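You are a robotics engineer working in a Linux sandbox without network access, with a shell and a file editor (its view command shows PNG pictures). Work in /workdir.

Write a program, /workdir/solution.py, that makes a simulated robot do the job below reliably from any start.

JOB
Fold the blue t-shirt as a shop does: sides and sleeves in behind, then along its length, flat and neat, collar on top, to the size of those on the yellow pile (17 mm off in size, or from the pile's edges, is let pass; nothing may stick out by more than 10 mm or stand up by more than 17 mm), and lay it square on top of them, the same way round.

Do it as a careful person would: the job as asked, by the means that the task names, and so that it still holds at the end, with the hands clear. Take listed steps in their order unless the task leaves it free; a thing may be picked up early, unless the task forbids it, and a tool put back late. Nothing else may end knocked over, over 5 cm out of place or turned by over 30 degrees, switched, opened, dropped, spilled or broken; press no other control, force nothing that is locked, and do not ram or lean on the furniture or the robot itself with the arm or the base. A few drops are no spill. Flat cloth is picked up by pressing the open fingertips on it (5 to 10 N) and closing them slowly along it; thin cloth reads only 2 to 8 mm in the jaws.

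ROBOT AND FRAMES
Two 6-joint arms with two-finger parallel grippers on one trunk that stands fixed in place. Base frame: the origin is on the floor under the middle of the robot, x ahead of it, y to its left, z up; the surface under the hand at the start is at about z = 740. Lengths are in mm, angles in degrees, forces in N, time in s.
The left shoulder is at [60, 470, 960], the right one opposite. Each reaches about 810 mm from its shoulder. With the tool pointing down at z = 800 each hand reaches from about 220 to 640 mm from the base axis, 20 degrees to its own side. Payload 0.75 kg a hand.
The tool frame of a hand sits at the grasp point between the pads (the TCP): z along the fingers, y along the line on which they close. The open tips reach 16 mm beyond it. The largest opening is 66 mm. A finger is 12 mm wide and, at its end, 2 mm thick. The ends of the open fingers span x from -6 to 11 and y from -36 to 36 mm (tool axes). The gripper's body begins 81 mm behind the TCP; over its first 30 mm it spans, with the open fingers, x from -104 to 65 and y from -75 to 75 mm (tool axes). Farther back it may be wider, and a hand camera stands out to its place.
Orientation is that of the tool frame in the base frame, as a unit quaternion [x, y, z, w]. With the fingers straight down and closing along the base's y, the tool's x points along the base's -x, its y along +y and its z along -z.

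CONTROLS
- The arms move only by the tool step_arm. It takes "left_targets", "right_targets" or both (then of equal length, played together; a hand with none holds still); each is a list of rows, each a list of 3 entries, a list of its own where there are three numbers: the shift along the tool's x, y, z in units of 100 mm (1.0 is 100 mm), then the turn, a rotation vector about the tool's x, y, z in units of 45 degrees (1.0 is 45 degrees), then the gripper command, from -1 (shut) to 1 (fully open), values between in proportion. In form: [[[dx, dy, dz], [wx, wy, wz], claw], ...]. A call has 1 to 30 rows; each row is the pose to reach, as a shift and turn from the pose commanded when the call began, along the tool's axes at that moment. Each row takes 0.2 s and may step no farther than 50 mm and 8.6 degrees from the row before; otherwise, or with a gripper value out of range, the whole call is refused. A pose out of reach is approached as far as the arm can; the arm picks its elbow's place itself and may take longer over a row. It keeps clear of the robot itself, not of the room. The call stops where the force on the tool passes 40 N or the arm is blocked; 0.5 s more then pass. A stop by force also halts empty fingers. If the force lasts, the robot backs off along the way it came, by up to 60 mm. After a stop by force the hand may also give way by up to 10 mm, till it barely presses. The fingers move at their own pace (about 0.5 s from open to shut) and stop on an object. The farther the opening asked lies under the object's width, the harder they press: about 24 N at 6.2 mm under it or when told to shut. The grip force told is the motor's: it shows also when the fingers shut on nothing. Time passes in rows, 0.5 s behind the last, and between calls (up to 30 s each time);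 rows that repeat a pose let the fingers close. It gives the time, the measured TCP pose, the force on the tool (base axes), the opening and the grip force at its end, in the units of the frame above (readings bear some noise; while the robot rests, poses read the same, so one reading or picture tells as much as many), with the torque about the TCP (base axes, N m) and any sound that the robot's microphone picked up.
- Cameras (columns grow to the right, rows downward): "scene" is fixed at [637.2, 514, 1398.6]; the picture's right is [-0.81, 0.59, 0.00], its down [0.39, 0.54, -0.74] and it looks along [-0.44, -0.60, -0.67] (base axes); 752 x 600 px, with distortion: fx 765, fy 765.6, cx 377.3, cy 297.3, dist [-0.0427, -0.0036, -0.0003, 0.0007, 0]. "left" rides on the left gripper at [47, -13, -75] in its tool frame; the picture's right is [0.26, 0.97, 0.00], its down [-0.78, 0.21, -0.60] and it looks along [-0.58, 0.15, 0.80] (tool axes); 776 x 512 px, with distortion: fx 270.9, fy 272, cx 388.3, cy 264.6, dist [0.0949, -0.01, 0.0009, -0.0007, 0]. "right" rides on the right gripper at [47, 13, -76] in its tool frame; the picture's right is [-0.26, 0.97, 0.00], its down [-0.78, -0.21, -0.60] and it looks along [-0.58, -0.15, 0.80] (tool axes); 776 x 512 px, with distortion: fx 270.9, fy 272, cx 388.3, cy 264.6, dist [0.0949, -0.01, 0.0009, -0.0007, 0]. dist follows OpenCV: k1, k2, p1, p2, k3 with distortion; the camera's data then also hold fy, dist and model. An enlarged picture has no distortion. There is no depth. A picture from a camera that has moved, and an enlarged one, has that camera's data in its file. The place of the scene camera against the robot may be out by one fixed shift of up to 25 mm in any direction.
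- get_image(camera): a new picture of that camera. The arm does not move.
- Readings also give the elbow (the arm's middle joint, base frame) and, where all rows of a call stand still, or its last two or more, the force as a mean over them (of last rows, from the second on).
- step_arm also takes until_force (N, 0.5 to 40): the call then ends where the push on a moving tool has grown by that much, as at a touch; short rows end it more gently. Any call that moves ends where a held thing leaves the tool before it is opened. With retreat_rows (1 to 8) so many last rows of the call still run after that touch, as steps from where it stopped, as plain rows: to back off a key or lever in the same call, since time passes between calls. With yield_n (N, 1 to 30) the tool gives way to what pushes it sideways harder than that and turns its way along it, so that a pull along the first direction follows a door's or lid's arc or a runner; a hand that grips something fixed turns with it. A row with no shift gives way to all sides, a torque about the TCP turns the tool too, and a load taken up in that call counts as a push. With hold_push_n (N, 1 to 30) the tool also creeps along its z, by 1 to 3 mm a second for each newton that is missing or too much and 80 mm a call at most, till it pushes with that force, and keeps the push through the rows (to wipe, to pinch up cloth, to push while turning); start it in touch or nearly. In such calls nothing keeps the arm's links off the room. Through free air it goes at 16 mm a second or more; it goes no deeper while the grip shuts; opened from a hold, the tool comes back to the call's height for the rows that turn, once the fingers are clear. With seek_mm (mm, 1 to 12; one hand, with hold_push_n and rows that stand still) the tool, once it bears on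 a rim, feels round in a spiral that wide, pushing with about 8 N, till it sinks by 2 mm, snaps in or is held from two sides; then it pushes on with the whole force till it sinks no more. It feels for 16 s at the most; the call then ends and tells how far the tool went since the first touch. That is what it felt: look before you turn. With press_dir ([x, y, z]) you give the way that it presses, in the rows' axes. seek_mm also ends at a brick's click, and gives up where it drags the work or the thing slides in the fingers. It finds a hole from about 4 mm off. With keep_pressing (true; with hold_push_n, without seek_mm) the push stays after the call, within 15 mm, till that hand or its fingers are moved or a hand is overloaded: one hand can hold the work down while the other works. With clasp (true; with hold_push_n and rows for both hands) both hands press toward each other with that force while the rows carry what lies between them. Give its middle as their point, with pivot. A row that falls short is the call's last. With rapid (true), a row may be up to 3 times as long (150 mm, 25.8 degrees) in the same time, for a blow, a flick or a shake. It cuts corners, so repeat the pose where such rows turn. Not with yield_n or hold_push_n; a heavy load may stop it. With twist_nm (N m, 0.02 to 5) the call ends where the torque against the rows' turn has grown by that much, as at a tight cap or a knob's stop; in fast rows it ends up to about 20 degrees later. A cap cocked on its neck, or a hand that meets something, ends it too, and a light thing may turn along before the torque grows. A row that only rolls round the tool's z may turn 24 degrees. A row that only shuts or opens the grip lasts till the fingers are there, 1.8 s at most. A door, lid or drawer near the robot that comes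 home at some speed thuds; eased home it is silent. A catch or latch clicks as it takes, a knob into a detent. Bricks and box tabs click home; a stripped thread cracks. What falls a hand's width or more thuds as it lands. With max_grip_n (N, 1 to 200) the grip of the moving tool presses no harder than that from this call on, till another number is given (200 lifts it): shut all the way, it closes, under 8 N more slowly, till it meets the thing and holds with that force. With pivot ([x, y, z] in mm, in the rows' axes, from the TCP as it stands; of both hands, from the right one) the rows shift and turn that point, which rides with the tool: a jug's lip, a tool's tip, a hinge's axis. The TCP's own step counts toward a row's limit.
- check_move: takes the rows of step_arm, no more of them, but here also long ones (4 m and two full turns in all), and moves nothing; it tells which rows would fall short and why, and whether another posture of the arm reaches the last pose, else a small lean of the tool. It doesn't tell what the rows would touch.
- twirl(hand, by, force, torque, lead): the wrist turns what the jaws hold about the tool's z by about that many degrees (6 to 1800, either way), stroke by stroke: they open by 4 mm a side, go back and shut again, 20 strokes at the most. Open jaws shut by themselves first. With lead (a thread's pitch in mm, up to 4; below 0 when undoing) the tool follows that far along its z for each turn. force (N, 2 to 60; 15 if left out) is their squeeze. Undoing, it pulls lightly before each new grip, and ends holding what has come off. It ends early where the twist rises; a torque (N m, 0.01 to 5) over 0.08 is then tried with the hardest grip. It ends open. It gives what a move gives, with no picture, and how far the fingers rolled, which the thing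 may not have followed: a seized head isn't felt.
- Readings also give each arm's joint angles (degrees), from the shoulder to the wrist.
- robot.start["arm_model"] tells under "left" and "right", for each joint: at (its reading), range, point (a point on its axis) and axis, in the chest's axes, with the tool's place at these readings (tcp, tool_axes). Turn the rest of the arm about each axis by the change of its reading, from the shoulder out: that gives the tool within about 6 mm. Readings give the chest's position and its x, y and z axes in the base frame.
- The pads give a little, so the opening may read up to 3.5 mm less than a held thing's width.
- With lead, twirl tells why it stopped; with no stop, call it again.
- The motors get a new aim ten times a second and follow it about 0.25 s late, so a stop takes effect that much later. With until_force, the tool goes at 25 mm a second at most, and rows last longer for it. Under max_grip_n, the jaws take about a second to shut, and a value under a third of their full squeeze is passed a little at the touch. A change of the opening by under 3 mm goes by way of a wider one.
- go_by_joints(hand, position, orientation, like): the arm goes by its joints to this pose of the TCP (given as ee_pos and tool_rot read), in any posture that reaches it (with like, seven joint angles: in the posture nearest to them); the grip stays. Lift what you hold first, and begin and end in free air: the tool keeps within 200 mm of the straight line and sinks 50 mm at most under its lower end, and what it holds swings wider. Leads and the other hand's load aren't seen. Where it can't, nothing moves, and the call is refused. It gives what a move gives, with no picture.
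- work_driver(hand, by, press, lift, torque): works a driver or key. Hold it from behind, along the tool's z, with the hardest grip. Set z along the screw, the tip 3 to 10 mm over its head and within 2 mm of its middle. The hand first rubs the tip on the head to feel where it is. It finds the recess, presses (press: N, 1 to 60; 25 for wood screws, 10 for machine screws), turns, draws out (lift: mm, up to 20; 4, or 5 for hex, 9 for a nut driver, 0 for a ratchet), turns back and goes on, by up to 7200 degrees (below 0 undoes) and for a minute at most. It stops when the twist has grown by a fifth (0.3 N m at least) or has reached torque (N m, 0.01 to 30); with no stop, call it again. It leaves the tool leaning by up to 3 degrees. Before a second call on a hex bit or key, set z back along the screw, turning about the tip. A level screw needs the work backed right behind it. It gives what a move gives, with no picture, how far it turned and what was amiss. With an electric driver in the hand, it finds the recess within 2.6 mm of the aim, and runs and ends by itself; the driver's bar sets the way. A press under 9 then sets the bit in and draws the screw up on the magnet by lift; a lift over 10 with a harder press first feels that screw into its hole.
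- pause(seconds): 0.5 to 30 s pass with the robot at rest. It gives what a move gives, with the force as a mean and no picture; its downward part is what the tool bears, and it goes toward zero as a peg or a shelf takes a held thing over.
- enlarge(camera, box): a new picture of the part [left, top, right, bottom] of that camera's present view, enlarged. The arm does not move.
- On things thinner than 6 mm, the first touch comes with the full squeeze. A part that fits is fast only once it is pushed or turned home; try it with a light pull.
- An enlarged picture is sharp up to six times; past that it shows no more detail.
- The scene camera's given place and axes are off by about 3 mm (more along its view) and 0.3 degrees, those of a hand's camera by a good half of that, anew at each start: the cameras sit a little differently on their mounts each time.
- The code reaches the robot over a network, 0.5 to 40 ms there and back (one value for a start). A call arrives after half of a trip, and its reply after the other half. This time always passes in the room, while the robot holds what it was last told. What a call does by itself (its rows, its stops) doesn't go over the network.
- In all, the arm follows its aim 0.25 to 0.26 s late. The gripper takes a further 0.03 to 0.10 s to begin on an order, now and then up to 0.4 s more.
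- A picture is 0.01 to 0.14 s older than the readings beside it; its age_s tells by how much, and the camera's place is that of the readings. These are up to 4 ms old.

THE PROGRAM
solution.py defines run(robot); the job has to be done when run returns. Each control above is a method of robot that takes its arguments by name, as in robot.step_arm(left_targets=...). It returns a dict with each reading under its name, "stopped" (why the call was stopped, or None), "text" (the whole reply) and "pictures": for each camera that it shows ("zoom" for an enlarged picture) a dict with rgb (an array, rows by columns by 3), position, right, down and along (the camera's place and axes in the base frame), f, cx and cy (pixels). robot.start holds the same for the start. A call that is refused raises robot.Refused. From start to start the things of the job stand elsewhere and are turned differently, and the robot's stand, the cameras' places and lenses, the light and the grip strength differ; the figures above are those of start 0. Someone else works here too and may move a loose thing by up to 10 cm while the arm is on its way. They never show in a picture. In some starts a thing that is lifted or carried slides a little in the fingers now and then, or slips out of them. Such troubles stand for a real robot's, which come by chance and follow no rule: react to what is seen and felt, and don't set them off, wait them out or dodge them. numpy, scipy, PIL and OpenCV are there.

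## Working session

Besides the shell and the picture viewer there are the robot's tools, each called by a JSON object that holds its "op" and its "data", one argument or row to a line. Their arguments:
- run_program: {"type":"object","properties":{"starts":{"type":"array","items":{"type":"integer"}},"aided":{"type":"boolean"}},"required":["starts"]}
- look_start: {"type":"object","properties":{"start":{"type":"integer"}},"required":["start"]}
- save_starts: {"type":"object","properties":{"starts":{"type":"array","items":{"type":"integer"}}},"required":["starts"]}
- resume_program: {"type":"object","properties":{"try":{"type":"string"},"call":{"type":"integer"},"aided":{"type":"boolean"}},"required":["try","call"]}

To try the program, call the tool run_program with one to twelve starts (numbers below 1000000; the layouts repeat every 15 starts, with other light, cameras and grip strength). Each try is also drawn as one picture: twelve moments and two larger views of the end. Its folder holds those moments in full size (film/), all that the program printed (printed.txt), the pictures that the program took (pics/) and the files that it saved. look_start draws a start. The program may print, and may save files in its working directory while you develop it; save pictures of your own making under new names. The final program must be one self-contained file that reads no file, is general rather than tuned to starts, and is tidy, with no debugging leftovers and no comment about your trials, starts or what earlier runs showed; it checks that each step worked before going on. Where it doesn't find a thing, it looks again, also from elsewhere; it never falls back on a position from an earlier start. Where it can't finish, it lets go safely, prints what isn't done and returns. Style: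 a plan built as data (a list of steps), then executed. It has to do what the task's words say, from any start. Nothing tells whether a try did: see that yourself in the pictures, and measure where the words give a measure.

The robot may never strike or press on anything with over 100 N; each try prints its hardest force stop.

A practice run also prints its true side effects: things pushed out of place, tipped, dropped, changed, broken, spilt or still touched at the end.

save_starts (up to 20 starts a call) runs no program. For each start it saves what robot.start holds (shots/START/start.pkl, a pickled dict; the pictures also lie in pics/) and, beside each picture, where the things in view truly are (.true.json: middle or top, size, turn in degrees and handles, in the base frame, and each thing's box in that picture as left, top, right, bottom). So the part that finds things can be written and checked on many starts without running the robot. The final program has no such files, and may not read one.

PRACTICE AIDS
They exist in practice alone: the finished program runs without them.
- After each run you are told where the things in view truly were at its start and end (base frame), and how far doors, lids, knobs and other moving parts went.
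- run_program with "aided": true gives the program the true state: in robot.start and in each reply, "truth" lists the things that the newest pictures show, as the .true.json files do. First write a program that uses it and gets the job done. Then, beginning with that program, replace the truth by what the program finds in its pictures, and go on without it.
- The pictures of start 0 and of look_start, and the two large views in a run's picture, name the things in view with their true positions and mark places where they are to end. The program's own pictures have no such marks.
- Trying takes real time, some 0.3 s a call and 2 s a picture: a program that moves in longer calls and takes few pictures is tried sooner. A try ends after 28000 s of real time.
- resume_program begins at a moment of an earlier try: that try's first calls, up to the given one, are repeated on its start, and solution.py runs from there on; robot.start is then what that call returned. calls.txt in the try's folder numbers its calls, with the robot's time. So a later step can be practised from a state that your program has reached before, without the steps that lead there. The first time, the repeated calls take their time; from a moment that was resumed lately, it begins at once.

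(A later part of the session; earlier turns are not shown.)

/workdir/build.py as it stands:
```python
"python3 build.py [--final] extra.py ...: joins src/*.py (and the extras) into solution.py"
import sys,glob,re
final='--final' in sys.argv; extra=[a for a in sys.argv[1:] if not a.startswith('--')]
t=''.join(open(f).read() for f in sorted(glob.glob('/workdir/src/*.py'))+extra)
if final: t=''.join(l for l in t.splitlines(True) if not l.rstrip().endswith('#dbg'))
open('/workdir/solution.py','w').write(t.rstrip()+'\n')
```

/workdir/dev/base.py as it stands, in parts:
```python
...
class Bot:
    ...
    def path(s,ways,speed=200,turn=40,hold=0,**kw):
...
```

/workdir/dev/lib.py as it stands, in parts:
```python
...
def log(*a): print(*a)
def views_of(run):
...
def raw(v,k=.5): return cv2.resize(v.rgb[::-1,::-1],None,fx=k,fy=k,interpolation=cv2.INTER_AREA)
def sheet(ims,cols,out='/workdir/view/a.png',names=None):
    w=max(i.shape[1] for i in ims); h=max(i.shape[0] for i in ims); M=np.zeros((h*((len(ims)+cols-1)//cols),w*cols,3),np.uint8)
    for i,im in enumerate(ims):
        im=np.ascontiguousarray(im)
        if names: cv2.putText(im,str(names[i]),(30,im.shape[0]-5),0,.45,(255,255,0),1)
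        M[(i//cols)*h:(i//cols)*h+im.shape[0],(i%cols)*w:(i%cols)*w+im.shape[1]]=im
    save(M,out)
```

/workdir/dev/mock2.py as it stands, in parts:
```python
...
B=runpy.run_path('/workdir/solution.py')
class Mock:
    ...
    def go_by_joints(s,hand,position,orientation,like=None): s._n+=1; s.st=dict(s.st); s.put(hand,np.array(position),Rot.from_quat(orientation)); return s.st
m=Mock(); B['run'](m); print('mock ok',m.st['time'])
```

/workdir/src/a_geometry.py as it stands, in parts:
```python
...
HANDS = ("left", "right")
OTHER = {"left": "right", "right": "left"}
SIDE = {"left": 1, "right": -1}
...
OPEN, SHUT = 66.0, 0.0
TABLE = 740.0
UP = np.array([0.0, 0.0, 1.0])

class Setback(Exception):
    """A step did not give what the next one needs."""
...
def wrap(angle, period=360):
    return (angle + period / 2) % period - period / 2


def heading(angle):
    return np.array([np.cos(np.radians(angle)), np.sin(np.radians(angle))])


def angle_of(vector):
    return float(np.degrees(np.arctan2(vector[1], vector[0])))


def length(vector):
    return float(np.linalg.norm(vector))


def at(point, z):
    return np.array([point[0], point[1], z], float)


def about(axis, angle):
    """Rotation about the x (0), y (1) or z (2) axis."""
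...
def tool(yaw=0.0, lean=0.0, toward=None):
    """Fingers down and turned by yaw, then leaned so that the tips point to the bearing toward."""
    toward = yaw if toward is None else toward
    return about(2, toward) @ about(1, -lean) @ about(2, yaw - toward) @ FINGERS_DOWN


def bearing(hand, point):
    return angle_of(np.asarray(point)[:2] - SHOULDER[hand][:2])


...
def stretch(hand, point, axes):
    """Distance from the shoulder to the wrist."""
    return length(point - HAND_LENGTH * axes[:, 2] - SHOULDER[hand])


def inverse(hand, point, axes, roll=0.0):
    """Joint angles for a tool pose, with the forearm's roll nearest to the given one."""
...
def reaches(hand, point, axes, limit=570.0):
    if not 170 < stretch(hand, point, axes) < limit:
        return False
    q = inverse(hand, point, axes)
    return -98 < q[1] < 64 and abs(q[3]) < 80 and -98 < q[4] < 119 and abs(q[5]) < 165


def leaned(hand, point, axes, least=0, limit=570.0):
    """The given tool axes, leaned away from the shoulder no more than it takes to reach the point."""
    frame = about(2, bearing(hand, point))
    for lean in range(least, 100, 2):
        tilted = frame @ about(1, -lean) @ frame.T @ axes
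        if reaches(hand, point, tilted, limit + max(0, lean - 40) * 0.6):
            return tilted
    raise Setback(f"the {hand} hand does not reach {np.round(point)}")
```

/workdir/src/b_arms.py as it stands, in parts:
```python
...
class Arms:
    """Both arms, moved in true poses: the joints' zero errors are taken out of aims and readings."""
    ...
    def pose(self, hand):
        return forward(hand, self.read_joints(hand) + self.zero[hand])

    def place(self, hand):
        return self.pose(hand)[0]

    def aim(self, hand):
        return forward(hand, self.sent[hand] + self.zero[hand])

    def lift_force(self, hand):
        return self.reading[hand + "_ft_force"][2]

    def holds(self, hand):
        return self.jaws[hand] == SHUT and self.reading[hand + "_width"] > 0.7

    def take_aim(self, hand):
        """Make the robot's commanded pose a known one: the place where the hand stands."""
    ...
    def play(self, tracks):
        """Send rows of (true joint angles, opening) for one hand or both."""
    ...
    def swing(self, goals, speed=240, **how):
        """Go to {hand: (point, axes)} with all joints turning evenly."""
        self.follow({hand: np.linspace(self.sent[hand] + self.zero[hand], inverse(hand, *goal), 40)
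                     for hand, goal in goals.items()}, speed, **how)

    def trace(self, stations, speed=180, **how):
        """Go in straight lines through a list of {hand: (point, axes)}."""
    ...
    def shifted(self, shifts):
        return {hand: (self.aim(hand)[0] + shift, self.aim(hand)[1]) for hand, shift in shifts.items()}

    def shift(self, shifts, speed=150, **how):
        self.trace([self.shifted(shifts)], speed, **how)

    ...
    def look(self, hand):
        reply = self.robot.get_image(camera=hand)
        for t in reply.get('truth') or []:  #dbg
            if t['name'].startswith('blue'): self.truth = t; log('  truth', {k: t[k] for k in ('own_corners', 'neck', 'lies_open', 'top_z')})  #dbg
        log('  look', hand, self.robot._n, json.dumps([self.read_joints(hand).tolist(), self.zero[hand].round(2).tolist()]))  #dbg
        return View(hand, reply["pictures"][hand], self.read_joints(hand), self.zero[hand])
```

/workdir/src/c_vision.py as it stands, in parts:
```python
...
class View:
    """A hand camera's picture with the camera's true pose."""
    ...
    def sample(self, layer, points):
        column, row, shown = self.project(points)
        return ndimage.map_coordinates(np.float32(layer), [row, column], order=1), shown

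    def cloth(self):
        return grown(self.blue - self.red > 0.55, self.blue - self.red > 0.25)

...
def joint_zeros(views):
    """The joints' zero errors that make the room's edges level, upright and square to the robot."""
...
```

View /workdir/view/a.png

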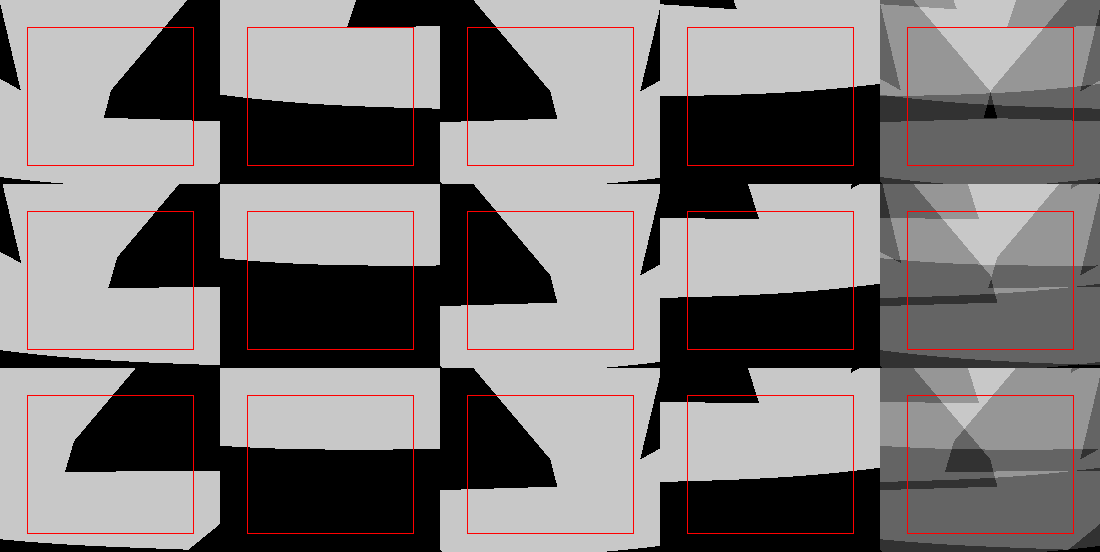

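```bash
cd /workdir; python3 - <<'E'
s=open('src/a_geometry.py').read()
s=s.replace('''    if not 170 < stretch(hand, point, axes) < limit:
        return False
''','''    body = point + GRIPPER_BODY @ axes.T
    if not 170 < stretch(hand, point, axes) < limit or np.any((body[:, 0] < STAND_FACE) & (body[:, 2] < STAND_TOP)):
        return False
''')
s=s.replace('''TABLE = 740.0
''','''GRIPPER_BODY = np.array(list(itertools.product((-104, 65), (-75, 75), (-81, -111))), float)
FINGERTIP = 16.0
TABLE, STAND_FACE, STAND_TOP = 740.0, 178.0, 930.0
''')
s+='''
def pinch_axes(hand, tips, closing=None, slack=0.7):
    """Tool axes that put both fingertips level on a spot, closing as nearly as may be along the given bearing."""
    natural = bearing(hand, tips)
    wanted = natural if closing is None else natural + wrap(closing - 90 - natural, 180)
    choices = sorted(itertools.product(range(-90, 91, 5), range(0, 57, 4)), key=lambda c: abs(c[0]) + slack * c[1])
    for limit in (560, 585):
        for swivel, lean in choices:
            axes = tool(wanted + swivel, lean)
            point = tips - FINGERTIP * axes[:, 2]
            if reaches(hand, point - 8 * UP, axes, limit) and reaches(hand, point + 70 * UP, axes, limit + 10):
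                return axes
    raise Setback(f"the {hand} hand cannot pinch at {np.round(tips)}")

'''
open('src/a_geometry.py','w').write(s)
E
cat >> src/c_vision.py <<'E'

CELL = 2.0
GRID = np.stack(np.meshgrid(np.arange(170, 760, CELL), np.arange(-640, 580, CELL), indexing="ij"), -1)


def from_above(views, layer, z):
    """A layer of the pictures as a map of the level z; near and steep views count most. Unseen cells are NaN."""
    points = np.dstack([GRID, np.full(GRID.shape[:2], z)])
    total, weights = np.zeros(GRID.shape[:2]), np.zeros(GRID.shape[:2])
    for view in views:
        value, shown = view.sample(layer(view), points)
        distance = np.linalg.norm(points - view.position, axis=-1)
        weight = shown * ((view.position[2] - z) / distance) ** 8 / distance ** 2
        total, weights = total + weight * value, weights + weight
    return total / np.where(weights > 0, weights, np.nan)


def largest(mask, least=400):
    labels, _ = ndimage.label(ndimage.binary_opening(mask, iterations=1))
    sizes = np.bincount(labels.ravel(), minlength=2)[1:]
    return ndimage.binary_fill_holes(labels == 1 + sizes.argmax()) if sizes.max() >= least else None


def shirt_map(views, z=TABLE + 6):
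    mask = largest(from_above(views, View.cloth, z) > 0.5)
    if mask is None:
        raise Setback("the blue shirt is not in sight")
    return mask


def outermost(points, direction, depth=6):
    """The tip of an outline in a direction."""
    reach = points @ direction
    middle = points[reach > reach.max() - depth].mean(0)
    return middle + (reach.max() - middle @ direction) * direction


def free_lane(views):
    """The y of the middle of the widest stretch of bare table."""
    warmth = from_above(views, lambda view: view.red - view.blue, TABLE + 15)
    bright = from_above(views, lambda view: view.green, TABLE + 15)
    table = np.nanmedian(warmth[bright > np.nanpercentile(bright, 70)])
    things = ndimage.binary_opening(warmth > table + 0.33, iterations=2) & (GRID[..., 0] > 250) & (GRID[..., 0] < 610)
    ys = np.r_[GRID[0, 0, 1], GRID[0, things.sum(0) > 4, 1]]
    widest = np.diff(ys).argmax()
    log('lane', ys[widest], ys[widest + 1])  #dbg
    return max((ys[widest] + ys[widest + 1]) / 2, ys[widest + 1] - 260)


def hanging_cloth(views, holder):
    """Points under the holding hand that are cloth in all the views."""
    across, down = np.arange(-130, 131, 4.0), np.arange(-600, -100, 4.0)
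    points = holder + np.stack(np.meshgrid(across, across, down, indexing="ij"), -1).reshape(-1, 3)
    points = points[points[:, 2] > TABLE + 40]
    for view in views:
        value, shown = view.sample(view.cloth(), points)
        points = points[shown & (value > 0.5)]
    if len(points) < 30:
        raise Setback("no cloth is seen hanging from the hand")
    return points


def lowest(points):
    bottom = np.sort(points[:, 2])[3]
    return at(np.median(points[points[:, 2] < bottom + 13], axis=0), bottom)

E
cat > src/d_skills.py <<'E'

# ---------------------------------------------------------------- skills

def mirrored(hand, x, y, z):
    return np.array([x, SIDE[hand] * y, z], float)


def rest_pose(hand):
    return mirrored(hand, 330, 300, 1100), tool()


def overlook(arms, lane):
    """Pictures of the table round the lane from both hands."""
    views = []
    for x, lean in ((385, 10), (290, 0)):
        points = {hand: mirrored(hand, x, max(SIDE[hand] * lane + 170, 130), 1180) for hand in HANDS}
        arms.swing({hand: (point, leaned(hand, point, tool(-20 * SIDE[hand], lean))) for hand, point in points.items()},
                   jaws=OPEN)
        views += [arms.look(hand) for hand in HANDS]
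    return views


def fingertips(arms, hand):
    point, axes = arms.pose(hand)
    return point + FINGERTIP * axes[:, 2]


def shut(arms, hands, rows=5):
    """Close the jaws slowly; whether each hand has got cloth."""
    arms.play({hand: [(arms.sent[hand] + arms.zero[hand], arms.jaws[hand] * max(0.0, 1 - row / rows))
                      for row in range(1, rows + 2)] for hand in hands})
    return all(arms.holds(hand) for hand in hands)


def pinch(arms, grips, refine=None, press=True):
    """Pinch flat cloth. grips: {hand: (spot for the fingertips, tool axes, opening)}.

    refine(hand, view, spot) gives a better spot from a close look.
    """
    spots = {hand: np.array(grip[0], float) for hand, grip in grips.items()}
    arms.swing({hand: (spot - FINGERTIP * axes[:, 2] + 75 * UP, axes) for hand, (spot, axes, _) in grips.items()},
               jaws=OPEN)
    arms.shift({hand: -35 * UP for hand in grips}, 120)
    if refine:
        spots = {hand: at(refine(hand, arms.look(hand), spot[:2]), spot[2]) for hand, spot in spots.items()}
    misses = {hand: spots[hand] + 40 * UP - fingertips(arms, hand) for hand in grips}
    arms.shift({hand: miss + 15 * UP for hand, miss in misses.items()}, jaws={h: g[2] for h, g in grips.items()})
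    arms.shift({hand: -51 * UP for hand in grips}, 120)
    for _ in range(9 if press else 0):
        loose = [hand for hand in grips if arms.lift_force(hand) < 5 or fingertips(arms, hand)[2] > spots[hand][2] + 20]
        if not loose:
            break
        arms.shift({hand: -4 * UP for hand in loose})
    log('pinch miss', {h: fingertips(arms, h) - spots[h] for h in grips})  #dbg
    return shut(arms, list(grips))


def let_go(arms, hands, opening=28):
    """Open a little and draw the fingers straight back, then up."""
    arms.shift({hand: 2 * UP for hand in hands}, 5, jaws=opening, ease=False)
    back = {hand: -35 * arms.aim(hand)[1][:, 2] for hand in hands}
    arms.trace([arms.shifted(back), arms.shifted({hand: 2 * back[hand] + 40 * UP for hand in hands})], 150)


def check_hold(arms, hands=HANDS):
    if not all(arms.holds(hand) for hand in hands):
        raise Setback("the cloth slipped out of the fingers")


def abreast(x, y, z, spacing, yaw, least=0):
    """Poses of both hands side by side, turned towards each other by yaw."""
    points = {hand: np.array([x, y + SIDE[hand] * spacing / 2, z]) for hand in HANDS}
    return {hand: (point, leaned(hand, point, tool(-yaw * SIDE[hand]), least)) for hand, point in points.items()}


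def level_pose(hand, point, lean=80):
    return point, tool(bearing(hand, point), lean)


def hang(arms, holder):
    """Hold the shirt up high by one hand, the other out of its way."""
    free = OTHER[holder]
    arms.swing({holder: level_pose(holder, mirrored(holder, 420, 20, 1390), 86),
                free: level_pose(free, mirrored(free, 400, 290, 1020), 70)},
               jaws={holder: SHUT, free: OPEN}, rest=4)
    check_hold(arms, [holder])


def grab_lowest(arms, holder):
    """Take the hanging shirt's lowest tip with the free hand; gives the length of cloth between the hands."""
    hand, top = OTHER[holder], arms.place(holder)

    def before(target):
        point, axes = level_pose(hand, target)
        return point - 135 * axes[:, 2] - 35 * UP, axes

    arms.swing({hand: before(at(top, 915))}, jaws=OPEN)
    front = arms.look(hand)
    points = hanging_cloth([front], top)
    tip = lowest(points[np.abs((points - top)[:, :2] @ heading(bearing(hand, top))) < 12])
    aside = at(tip + mirrored(hand, 0, 230, 0), max(tip[2], 880))
    arms.swing({hand: (aside, tool(bearing(hand, aside) - 28 * SIDE[hand], 78))})
    side = arms.look(hand)
    tip = lowest(hanging_cloth([front, side], top))
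    log('tip', tip)  #dbg
    for _ in range(2):
        arms.swing({hand: before(tip + 16 * UP)}, jaws=OPEN)
        tip = lowest(hanging_cloth([side, arms.look(hand)], top))
        log('tip', tip)  #dbg
        target, axes = tip + 16 * UP, arms.aim(hand)[1]
        target = target + 6 * axes[:, 2] + arms.aim(hand)[0] - arms.place(hand)
        arms.trace([{hand: (target - 70 * axes[:, 2], axes)}, {hand: (target, axes)}], 130)
        if shut(arms, [hand], 3):
            return length(arms.place(hand) - top)
    raise Setback("the hanging tip was missed")

E
cat > src/e_steps.py <<'E'

# ---------------------------------------------------------------- steps

class Job:
    """What the steps hand on to one another."""

    def __init__(self, robot):
        self.arms = Arms(robot)
        self.lane = 0.0
        self.first_pinch = None
        self.holder = None
        self.span = None

    @property
    def middle(self):
        """The part of the lane where both hands reach the far corners."""
        return float(np.clip(self.lane, -170, 60))


def calibrate(job):
    arms, views = job.arms, {hand: [] for hand in HANDS}
    for hand in HANDS:
        arms.take_aim(hand)
    for x, y, z, yaw, lean in ((330, 300, 1100, 0, 0), (420, 340, 1130, 65, 45), (400, 300, 1000, 20, 15),
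                               (330, 260, 970, -65, 15), (330, 280, 1100, -95, 30)):
        arms.swing({hand: (mirrored(hand, x, y, z), tool(SIDE[hand] * yaw, lean)) for hand in HANDS}, jaws=OPEN)
        for hand in HANDS:
            views[hand].append(arms.look(hand))
    for hand in HANDS:
        arms.zero[hand] = joint_zeros(views[hand])
    job.lane = free_lane(views["left"] + views["right"])
    log('zero', arms.zero, 'lane', job.lane)  #dbg


def pick_up(job):
    arms = job.arms
    if job.first_pinch:
        (hand, spot), heights, job.first_pinch = job.first_pinch, [TABLE], None
    else:
        views = overlook(arms, job.lane)
        depth = ndimage.distance_transform_edt(shirt_map(views, TABLE + 25))
        inner = GRID[depth > 0.6 * depth.max()]
        spot = inner[np.linalg.norm(inner - (400, 0), axis=1).argmin()]
        hand, heights = "left" if spot[1] > 0 else "right", [TABLE + 25, TABLE]
    arms.swing({OTHER[hand]: rest_pose(OTHER[hand])})
    for z in heights:
        if pinch(arms, {hand: (at(spot, z), pinch_axes(hand, at(spot, z)), 50)}, press=z == TABLE):
            break
    check_hold(arms, [hand])
    above = at(0.5 * spot + 0.5 * np.array([420, job.middle / 2]), 1050)
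    arms.trace([arms.shifted({hand: 70 * UP}), {hand: (above, leaned(hand, above, tool(bearing(hand, above)), 30))}])
    job.holder = hand


def take_diagonal(job):
    """From tip to lowest tip, until the hands hold a hem corner and the opposite sleeve."""
    arms = job.arms
    for count in range(5):
        hang(arms, job.holder)
        span = grab_lowest(arms, job.holder)
        log('span', span)  #dbg
        points = {hand: np.array([470, job.middle / 2 + SIDE[hand] * (span - 50) / 2, 1230]) for hand in HANDS}
        arms.swing({hand: (point, leaned(hand, point, tool(bearing(hand, point)), 40)) for hand, point in points.items()})
        check_hold(arms)
        if count > 0 and span > 435:
            job.span = span
            return
        arms.shift({job.holder: 20 * UP}, 40, jaws=OPEN)
        job.holder = OTHER[job.holder]
    raise Setback("the shirt does not hang out to its full length")


def take_sleeves(job):
    """Lay the loose sleeve on the table and change the hem corner for it."""
    arms = job.arms

    def station(x, z):
        return abreast(x, job.middle, z, job.span - 10, 50, 16)

    arms.trace([station(530, 1130)], rest=3)
    arms.trace([station(525, 1075), station(400, 910), station(310, 840), station(275, 812)], 160)
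    check_hold(arms)
    views = [arms.look(hand) for hand in HANDS]
    points = GRID[np.any([from_above([view], View.cloth, TABLE + 10) > 0.5 for view in views], axis=0)]
    tip = outermost(points, heading(0), 20)
    log('far tip', tip)  #dbg
    hand = "left" if tip[1] > job.middle else "right"
    let_go(arms, [hand])
    point = np.array([380, job.middle + SIDE[hand] * 190, 1080])
    arms.swing({hand: (point, leaned(hand, point, tool(-25 * SIDE[hand], 10)))}, jaws=OPEN)
    points = GRID[shirt_map([arms.look(hand)])]
    tip = outermost(points, heading(15 * SIDE[hand]))
    outward = angle_of(tip - points[np.linalg.norm(points - tip, axis=1) < 50].mean(0))
    log('far tip', tip, outward)  #dbg
    spot = at(tip - 14 * heading(outward), TABLE)
    pinch(arms, {hand: (spot, pinch_axes(hand, spot, outward, 1.5), 44)})
    check_hold(arms)
    arms.shift({hand: 80 * UP for hand in HANDS})


def lay_by_sleeves(job):
    arms = job.arms

    def station(x, z):
        return abreast(x, job.middle, z, 400, 50, 16)

    arms.trace([station(450, 1100), station(520, 1160)], rest=4)
    arms.trace([station(520, 1095), station(380, 930), station(300, 850), station(275, 790)], 160)
    check_hold(arms)
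    let_go(arms, HANDS)
    job.views = overlook(arms, job.middle)

E
cat > dev/x2.py <<'E'
def stage(job,f):
    log('=====',f.__name__,'call',job.arms.robot._n)
    f(job)
    a=job.arms; pickle.dump(({k:v for k,v in vars(job).items() if k not in('arms','views')},{k:getattr(a,k) for k in('zero','sent','jaws','reading')}),open('state_%d.pkl'%a.robot._n,'wb'))
def run(robot):
    job=Job(robot)
    try:
        for f in (calibrate,pick_up,take_diagonal,take_sleeves,lay_by_sleeves): stage(job,f)
    except Setback as e: log('SETBACK',e); print('SETBACK',e)
    log('===== end',robot._n)
E
python3 build.py dev/x2.py; cat > dev/t4.py <<'E'
import sys; sys.path.insert(0,'/workdir/dev')
from lib import *
for run in ('031_start1','032_start5','032_start7','032_start10'):
    V=views_of('runs/'+run)
    for h in HANDS: joint_zeros([v for v in V if v.hand==h])
    print(run,free_lane([V[i] for i in (0,1,4,5,6,7,12,13)]))
for h in HANDS:
  for x, y, z, yaw, lean in ((330, 300, 1100, 0, 0), (420, 340, 1130, 65, 45), (400, 300, 1000, 20, 15),(330, 260, 970, -65, 15), (330, 280, 1100, -95, 30)):
    print(inverse(h,mirrored(h,x,y,z),tool(SIDE[h]*yaw,lean)))
E
python3 dev/t4.py
```

```text
lane -194.0 242.0
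031_start1 24.0
lane -438.0 30.0
032_start5 -204.0
lane -236.0 242.0
032_start7 3.0
lane -432.0 -6.0
032_start10 -219.0
[-32.2  -7.4  90.7   0.   96.6 -32.2]
[-40.7   7.1  78.9  44.5 103.9 -98.4]
[-32.8  -1.  104.2  12.8  68.2 -56.7]
[-33.3  -8.5 118.5  -9.3  57.5  35.8]
[-18.  -12.6 101.2 -29.3  84.7  78. ]
[32.2 -7.4 90.7  0.  96.6 32.2]
[ 40.7   7.1  78.9 -44.5 103.9  98.4]
[ 32.8  -1.  104.2 -12.8  68.2  56.7]
[ 33.3  -8.5 118.5   9.3  57.5 -35.8]
[ 18.  -12.6 101.2  29.3  84.7 -78. ]
```

```bash
cd /workdir; python3 - <<'E'
s=open('dev/mock2.py').read()
s=s.replace("m=Mock(); B['run'](m); print('mock ok',m.st['time'])","""G=B['run'].__globals__
for lane in eval(os.environ.get('LANES','(20,-100,-220)')):
    GRID=G['GRID']
    G['free_lane']=lambda v:lane
    G['joint_zeros']=lambda v:np.array([-1,0,0,5,-2,2.])
    G['hanging_cloth']=lambda v,top:top+np.array([[0,0,-z] for z in range(200,490)],float)
    blob=lambda *a:np.linalg.norm(GRID-(410,max(lane,-170)+60),axis=-1)<100
    G['shirt_map']=blob; G['from_above']=lambda *a:blob()*1.
    if os.path.exists('/workdir/dev/stubs.py'): exec(open('/workdir/dev/stubs.py').read())
    m=Mock(); B['run'](m); print('mock ok',lane,m.st['time'])
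""")
open('dev/mock2.py','w').write(s)
E
python3 dev/mock2.py
```

```text
SETBACK the left hand does not reach [275. 251. 812.]
mock ok 20 62.60000000000001
SETBACK the left hand does not reach [275. 131. 812.]
mock ok -100 63.20000000000002
SETBACK the left hand does not reach [275.  61. 812.]
mock ok -220 63.600000000000016
```

```bash
cd /workdir; python3 - <<'E'
s=open('src/a_geometry.py').read()
s=s.replace('''    frame = about(2, bearing(hand, point))
    for lean in range(least, 100, 2):
        tilted''','''    for lean, inward in itertools.product(range(least, 100, 3), (0, 20, 40, 60)):
        frame = about(2, bearing(hand, point) - SIDE[hand] * inward)
        tilted''')
open('src/a_geometry.py','w').write(s)
s=open('src/e_steps.py').read()
s=s.replace("job.span - 10, 50, 16)","job.span - 10, 50 if x > 450 else 70, 15)").replace("400, 50, 16)","400, 50 if x > 450 else 70, 15)")
open('src/e_steps.py','w').write(s)
E
python3 build.py dev/x2.py; python3 dev/mock2.py; grep -v "look\|truth" /tmp/log.txt | tail -42 | cut -c1-150
```

```text
call 53 left reach? [270. 248. 814.] [-38.   7. 138. -30.  29.  51.] 273
call 56 left reach? [270. 248. 814.] [-38.   7. 138. -30.  29.  51.] 274
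call 57 left reach? [269. 250. 825.] [-37.   5. 138. -28.  31.  49.] 274
call 69 left reach? [271. 219. 792.] [-42.  14. 133. -32.  26.  49.] 293
call 70 left reach? [271. 219. 792.] [-42.  14. 133. -32.  26.  49.] 293
call 71 left reach? [270. 221. 802.] [-41.  12. 134. -30.  28.  47.] 292
mock ok 20 96.00000000000001
mock ok -100 96.60000000000002
SETBACK the right hand does not reach [ 275. -401.  812.]
mock ok -220 63.600000000000016
  t=15.2 r=0 #18 r [ 385. -390. 1180.] err [ 0.  0. -0.] rot 0 w 66.0 F [0, 0, 0] q [ 13.  -7.  75.   1. 102.  -7.]
  t=16.7 r=0 #21 l [ 290.  130. 1180.] err [-0.  0.  0.] rot 0 w 66.0 F [0, 0, 0] q [-56.  10.  54.   0. 107. -36.]
  t=16.7 r=0 #21 r [ 290. -390. 1180.] err [ 0.  0. -0.] rot 0 w 66.0 F [0, 0, 0] q [ 19. -18.  85.   0. 113.  -1.]
  t=18.6 r=0 #24 l [ 330.  300. 1100.] err [0. 0. 0.] rot 0 w 66.0 F [0, 0, 0] q [-32.  -7.  91.   0.  97. -32.]
  t=21.7 r=0 #25 r [400. -72. 856.] err [ 0.  0. -0.] rot 0 w 66.0 F [0, 0, 0] q [49. 40. 68.  0. 71. -0.]
  t=22.6 r=0 #26 r [400. -72. 821.] err [ 0. -0. -0.] rot 0 w 66.0 F [0, 0, 0] q [49. 43. 70. -0. 67. -0.]
  t=23.3 r=0 #27 r [400. -72. 836.] err [ 0.  0. -0.] rot 0 w 50.0 F [0, 0, 0] q [49. 42. 70. -0. 69.  0.]
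  t=24.8 r=0 #28 r [400. -72. 785.] err [ 0.  0. -0.] rot 0 w 50.0 F [0, 0, 0] q [49. 46. 72. -0. 62.  0.]
pinch miss {'right': array([-0.,  0.,  4.])}
  t=26.5 r=0 #29 r [400. -72. 785.] err [ 0.  0. -0.] rot 0 w 2 F [0, 0, 0] q [49. 46. 72. -0. 62.  0.]
  t=29.0 r=0 #30 r [ 410.  -79. 1050.] err [ 0.  0. -0.] rot 0 w 2 F [0, 0, 0] q [48. 13. 80. -0. 57. -0.]
===== take_diagonal call 30
  t=32.7 r=0 #31 r [ 420.  -20. 1390.] err [-0.  0. -0.] rot 0 w 2 F [0, 0, 0] q [51. 13. 43.  0. 38. -0.]
  t=32.7 r=0 #31 l [ 400.  290. 1020.] err [ 0. -0.  0.] rot 0 w 66.0 F [0, 0, 0] q [-28. -20. 146.   0. -15.   0.]
  t=34.8 r=0 #32 l [341.  87. 903.] err [-0.  0.  0.] rot 0 w 66.0 F [0, 0, 0] q [-54.  22. 136.   0. -58.   0.]
  t=36.5 r=0 #34 l [420. 210. 904.] err [ 0. -0.  0.] rot 0 w 66.0 F [0, 0, 0] q [-17.  21. 135.  54. -62. -20.]
tip [420. -20. 904.]
  t=38.2 r=0 #36 l [341.  87. 908.] err [0. 0. 0.] rot 0 w 66.0 F [0, 0, 0] q [-54.  21. 136.   0. -57.  -0.]
tip [420. -20. 904.]
  t=40.3 r=0 #38 l [423. -25. 919.] err [-0. -0.  0.] rot 0 w 66.0 F [0, 0, 0] q [-54.  34. 104.   0. -38.  -0.]
  t=41.6 r=0 #39 l [423. -25. 919.] err [-0. -0.  0.] rot 0 w 2 F [0, 0, 0] q [-54.  34. 104.   0. -38.  -0.]
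span 471.07894850230963
  t=44.3 r=0 #40 l [ 470.  126. 1230.] err [-0. -0.  0.] rot 0 w 2 F [0, 0, 0] q [-40.  12.  53.   0.  69.   0.]
  t=44.3 r=0 #40 r [ 470. -296. 1230.] err [ 0.  0. -0.] rot 0 w 2 F [0, 0, 0] q [23. -3. 70. -0. 74. -0.]
  t=45.8 r=0 #41 r [ 470. -296. 1250.] err [ 0.  0. -0.] rot 0 w 66.0 F [0, 0, 0] q [23. -1. 63.  0. 78. -0.]
  t=48.9 r=0 #42 l [ 420.   20. 1390.] err [ 0. -0.  0.] rot 0 w 2 F [0, 0, 0] q [-51.  13.  43.  -0.  38.   0.]
  t=48.9 r=0 #42 r [ 400. -290. 1020.] err [ 0. -0. -0.] rot 0 w 66.0 F [0, 0, 0] q [ 28. -20. 146.   0. -15.  -0.]
  t=51.0 r=0 #43 r [341. -87. 903.] err [ 0.  0. -0.] rot 0 w 66.0 F [0, 0, 0] q [ 54.  22. 136.   0. -58.  -0.]
  t=52.7 r=0 #45 r [ 420. -210.  904.] err [ 0.  0. -0.] rot 0 w 66.0 F [0, 0, 0] q [ 17.  21. 135. -54. -62.  20.]
tip [420.  20. 904.]
  t=54.4 r=0 #47 r [341. -87. 908.] err [ 0.  0. -0.] rot 0 w 66.0 F [0, 0, 0] q [ 54.  21. 136.   0. -57.  -0.]
tip [420.  20. 904.]
  t=56.5 r=0 #49 r [423.  25. 919.] err [ 0.  0. -0.] rot 0 w 66.0 F [0, 0, 0] q [ 54.  34. 104.   0. -38.   0.]
  t=57.8 r=0 #50 r [423.  25. 919.] err [ 0.  0. -0.] rot 0 w 2 F [0, 0, 0] q [ 54.  34. 104.   0. -38.   0.]
span 471.0789485023093
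  t=61.1 r=0 #51 l [ 470.  126. 1230.] err [0. 0. 0.] rot 0 w 2 F [0, 0, 0] q [-40.  12.  53.  -0.  69.   0.]
  t=61.1 r=0 #51 r [ 470. -296. 1230.] err [ 0.  0. -0.] rot 0 w 2 F [0, 0, 0] q [23. -3. 70. -0. 74.  0.]
===== take_sleeves call 51
  t=63.6 r=0 #52 l [ 530.   61. 1130.] err [-0. -0.  0.] rot 0 w 2 F [0, 0, 0] q [-41.  25.  54.   0.  53.   9.]
  t=63.6 r=0 #52 r [ 530. -401. 1130.] err [ 0.  0. -0.] rot 0 w 2 F [0, 0, 0] q [  8.  15.  57.  -0.  92. -42.]
SETBACK the right hand does not reach [ 275. -401.  812.]
===== end 52
```

```bash
cd /workdir; sed -i 's/740.0, 178.0, 930.0/740.0, 175.0, 930.0/' src/a_geometry.py; sed -i 's/else 70, 15)/else 70, 15 if x > 450 else 0)/' src/e_steps.py; python3 build.py dev/x2.py; python3 dev/mock2.py
```

```text
call 57 left reach? [266. 250. 824.] [-45.   9. 129.  -5.  44.  22.] 314
mock ok 20 96.20000000000002
mock ok -100 96.60000000000002
mock ok -220 95.60000000000001
```

{"op": "run_program", "data": {
  "starts": [7,10],
  "aided": true
}}

```text
start 7: the program ran to its end; ended at 58 s after 43 calls; force stops 0; side effects: boat tee is still touched; picture: runs/033_start7/film.png
truly, at the start (base frame, mm): blue t-shirt middle [423.0, 50.0, 768.0], its own corners (two of the hem, then the upper outer ends) [[493.0, 16.0, 742.0], [396.0, 16.0, 741.0], [459.0, 129.0, 741.0], [460.0, 83.0, 777.0]], the middle of its top edge [447.0, 87.0, 769.0], 22% lying open; folded yellow t-shirt middle [399.0, 338.0, 771.0], turned -90.0 degrees; folded yellow t-shirt middle [409.0, 341.0, 750.0], turned -93.0 degrees; red tape gun middle [539.0, -306.0, 769.0], turned 10.0 degrees
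truly, at the end (base frame, mm): blue t-shirt middle [443.0, 23.0, 1235.0], its own corners (two of the hem, then the upper outer ends) [[509.0, -2.0, 1141.0], [430.0, -24.0, 1111.0], [421.0, 32.0, 1093.0], [425.0, 81.0, 1156.0]], the middle of its top edge [445.0, 50.0, 1189.0], 13% lying open; folded yellow t-shirt middle [399.0, 338.0, 771.0], turned -90.0 degrees
truly, parts that move: brown carton left wall turns from 90 (shut) to 0 (open) degrees: 2 at the start, 2 to 2 on the way, 2 at the end; brown carton left bottom flap turns from 90 (shut) to 0 (open) degrees: 0 at the start, 0 to 0 on the way, 0 at the end; brown carton left top flap turns from 90 (shut) to 0 (open) degrees: 0 at the start, 0 to 0 on the way, 0 at the end; brown carton front bottom flap turns from 90 (shut) to 0 (open) degrees: 0 at the start, 0 to 0 on the way, 0 at the end; brown carton front top flap turns from 90 (shut) to 0 (open) degrees: 0 at the start, 0 to 0 on the way, 0 at the end; brown carton back top flap turns from 90 (shut) to 0 (open) degrees: 0 at the start, 0 to 0 on the way, 0 at the end; brown carton back wall turns from 90 (shut) to 0 (open) degrees: 178 at the start, 178 to 178 on the way, 178 at the end; light switch rocker turns from -7 (shut) to 7 (open) degrees: 7 at the start, 7 to 7 on the way, 7 at the end
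SETBACK the hanging tip was missed

start 10: the program ran to its end; ended at 145 s after 88 calls; force stops 0; side effects: none; picture: runs/033_start10/film.png
truly, at the start (base frame, mm): blue t-shirt middle [436.0, -150.0, 768.0], its own corners (two of the hem, then the upper outer ends) [[478.0, -215.0, 742.0], [396.0, -165.0, 741.0], [508.0, -102.0, 741.0], [485.0, -141.0, 776.0]], the middle of its top edge [476.0, -131.0, 769.0], 22% lying open; folded yellow t-shirt middle [384.0, 95.0, 771.0], turned -91.0 degrees; folded yellow t-shirt middle [394.0, 97.0, 750.0], turned -94.0 degrees
truly, at the end (base frame, mm): blue t-shirt middle [346.0, -171.0, 750.0], its own corners (two of the hem, then the upper outer ends) [[497.0, -309.0, 742.0], [519.0, -5.0, 749.0], [242.0, 55.0, 756.0], [278.0, -404.0, 758.0]], the middle of its top edge [345.0, -160.0, 746.0], 61% lying open; folded yellow t-shirt middle [387.0, 99.0, 771.0], turned -94.0 degrees; folded yellow t-shirt middle [405.0, 103.0, 750.0], turned -94.0 degrees
truly, parts that move: door lever turns from 0 (shut) to 40 (open) degrees: -0 at the start, -0 to -0 on the way, -0 at the end; brown carton left top flap turns from 90 (shut) to 0 (open) degrees: 0 at the start, 0 to 0 on the way, 0 at the end; brown carton left wall turns from 90 (shut) to 0 (open) degrees: 2 at the start, 2 to 2 on the way, 2 at the end; light switch rocker turns from -7 (shut) to 7 (open) degrees: 7 at the start, 7 to 7 on the way, 7 at the end; brown carton front top flap turns from 90 (shut) to 0 (open) degrees: 0 at the start, 0 to 0 on the way, 0 at the end
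```

```bash
cd /workdir; cat > dev/sl.sh <<'E'
#!/bin/bash
# short log
grep -v "^  look" runs/$1/log.txt | sed -n "/===== ${2:-pick_up}/,\$p" | grep -v "${3:-^  t=}" | sed "s/'//g; s/\.0\b//g; s/own_corners: //; s/array//g" | uniq | cut -c1-190
E
chmod +x dev/sl.sh; dev/sl.sh 033_start7; dev/sl.sh 033_start10; grep "^  t=" runs/033_start10/log.txt | tail -1; python3 - <<'E'
import sys; sys.path.insert(0,'/workdir/dev')
from lib import *
A=views_of('runs/033_start7')[14:]; B=views_of('runs/033_start10')[14:]
V=A+B; sheet([raw(v,.42) for v in V],4,names=[v.hand+str(v.n) for v in V])
E
```

```text
===== pick_up call 18
  truth {[[493, 16, 742], [396, 16, 741], [459, 129, 741], [460, 83, 777]], neck: [447, 87, 769], lies_open: 0.22, top_z: 819}
pinch miss {right: ([0.1, 0.5, 4.8])}
===== take_diagonal call 31
  truth {[[510, 1, 1136], [431, -22, 1106], [423, 35, 1087], [426, 84, 1150]], neck: [445, 52, 1184], lies_open: 0.13, top_z: 1374}
  truth {[[508, -1, 1136], [428, -23, 1107], [421, 34, 1088], [426, 83, 1151]], neck: [445, 51, 1185], lies_open: 0.13, top_z: 1375}
tip [332.6  94.8 971.2]
  truth {[[509, 0, 1137], [430, -23, 1108], [422, 34, 1089], [425, 83, 1152]], neck: [445, 51, 1186], lies_open: 0.13, top_z: 1376}
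tip [ 352.6  114.8 1039.2]
  truth {[[509, -1, 1139], [429, -24, 1110], [421, 33, 1091], [425, 82, 1154]], neck: [445, 50, 1188], lies_open: 0.13, top_z: 1378}
tip [ 352.6  106.8 1063.2]
SETBACK the hanging tip was missed
===== end 44
===== pick_up call 18
  truth {[[478, -215, 742], [396, -165, 741], [508, -102, 741], [485, -141, 776]], neck: [476, -131, 769], lies_open: 0.22, top_z: 819}
pinch miss {right: ([-0.1, -0.4,  4.4])}
===== take_diagonal call 31
  truth {[[527, -1, 1141], [470, -67, 988], [446, 25, 991], [454, 15, 1302]], neck: [410, 33, 1174], lies_open: 0.13, top_z: 1390}
  truth {[[527, 0, 1141], [469, -67, 988], [444, 25, 991], [454, 15, 1303]], neck: [409, 33, 1175], lies_open: 0.13, top_z: 1391}
tip [ 469.9   16.3 1008.1]
  truth {[[526, -1, 1142], [467, -67, 989], [444, 26, 992], [453, 14, 1303]], neck: [408, 34, 1176], lies_open: 0.13, top_z: 1391}
tip [ 481.9   -3.7 1000.1]
span 349.28183355730306
  truth {[[435, 18, 937], [336, 33, 1110], [421, 21, 1338], [463, -24, 979]], neck: [503, -25, 1239], lies_open: 0.1, top_z: 1396}
  truth {[[436, 17, 937], [336, 30, 1110], [421, 21, 1338], [464, -24, 980]], neck: [503, -26, 1240], lies_open: 0.1, top_z: 1397}
tip [432.7  11.6 941.4]
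  truth {[[436, 18, 938], [335, 29, 1111], [420, 21, 1339], [464, -24, 980]], neck: [503, -26, 1241], lies_open: 0.1, top_z: 1397}
tip [432.7   9.6 941.4]
span 407.00917381090784
  truth {[[438, -4, 1362], [456, -71, 1106], [435, 33, 882], [399, 10, 1058]], neck: [403, -19, 957], lies_open: 0.1, top_z: 1392}
  truth {[[438, -4, 1362], [459, -72, 1106], [433, 29, 882], [400, 5, 1058]], neck: [404, -25, 957], lies_open: 0.1, top_z: 1393}
tip [438.   36.3 882.8]
  truth {[[438, -4, 1362], [459, -71, 1106], [432, 30, 882], [399, 6, 1058]], neck: [404, -24, 957], lies_open: 0.1, top_z: 1393}
tip [438.   42.3 882.8]
span 479.89828389195327
===== take_sleeves call 63
  truth {[[273, -417, 794], [481, -183, 756], [264, 88, 812], [552, -269, 741]], neck: [455, -26, 745], lies_open: 0.55, top_z: 815}
  truth {[[273, -417, 794], [481, -183, 756], [264, 88, 811], [552, -269, 741]], neck: [455, -26, 745], lies_open: 0.55, top_z: 815}
far tip [ 538.  -259.4]
  truth {[[295, -428, 742], [481, -182, 757], [263, 88, 811], [552, -269, 741]], neck: [454, -26, 744], lies_open: 0.56, top_z: 815}
far tip [ 551.5 -272.5] -30.959230330298414
pinch miss {right: ([ 1. , -0.7,  1. ])}
===== lay_by_sleeves call 79
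  truth {[[497, -309, 742], [519, -5, 749], [242, 55, 756], [278, -404, 758]], neck: [345, -160, 746], lies_open: 0.61, top_z: 781}
===== end 89
  t=144.7 r=485 #87 r [ 290. -340. 1180.] err [ 4.9  1.3 -4. ] rot 1 w 64.5 F [3.4, 2.0, 3.4] q [ 29. -14.  81.   0. 112.   9.]
```

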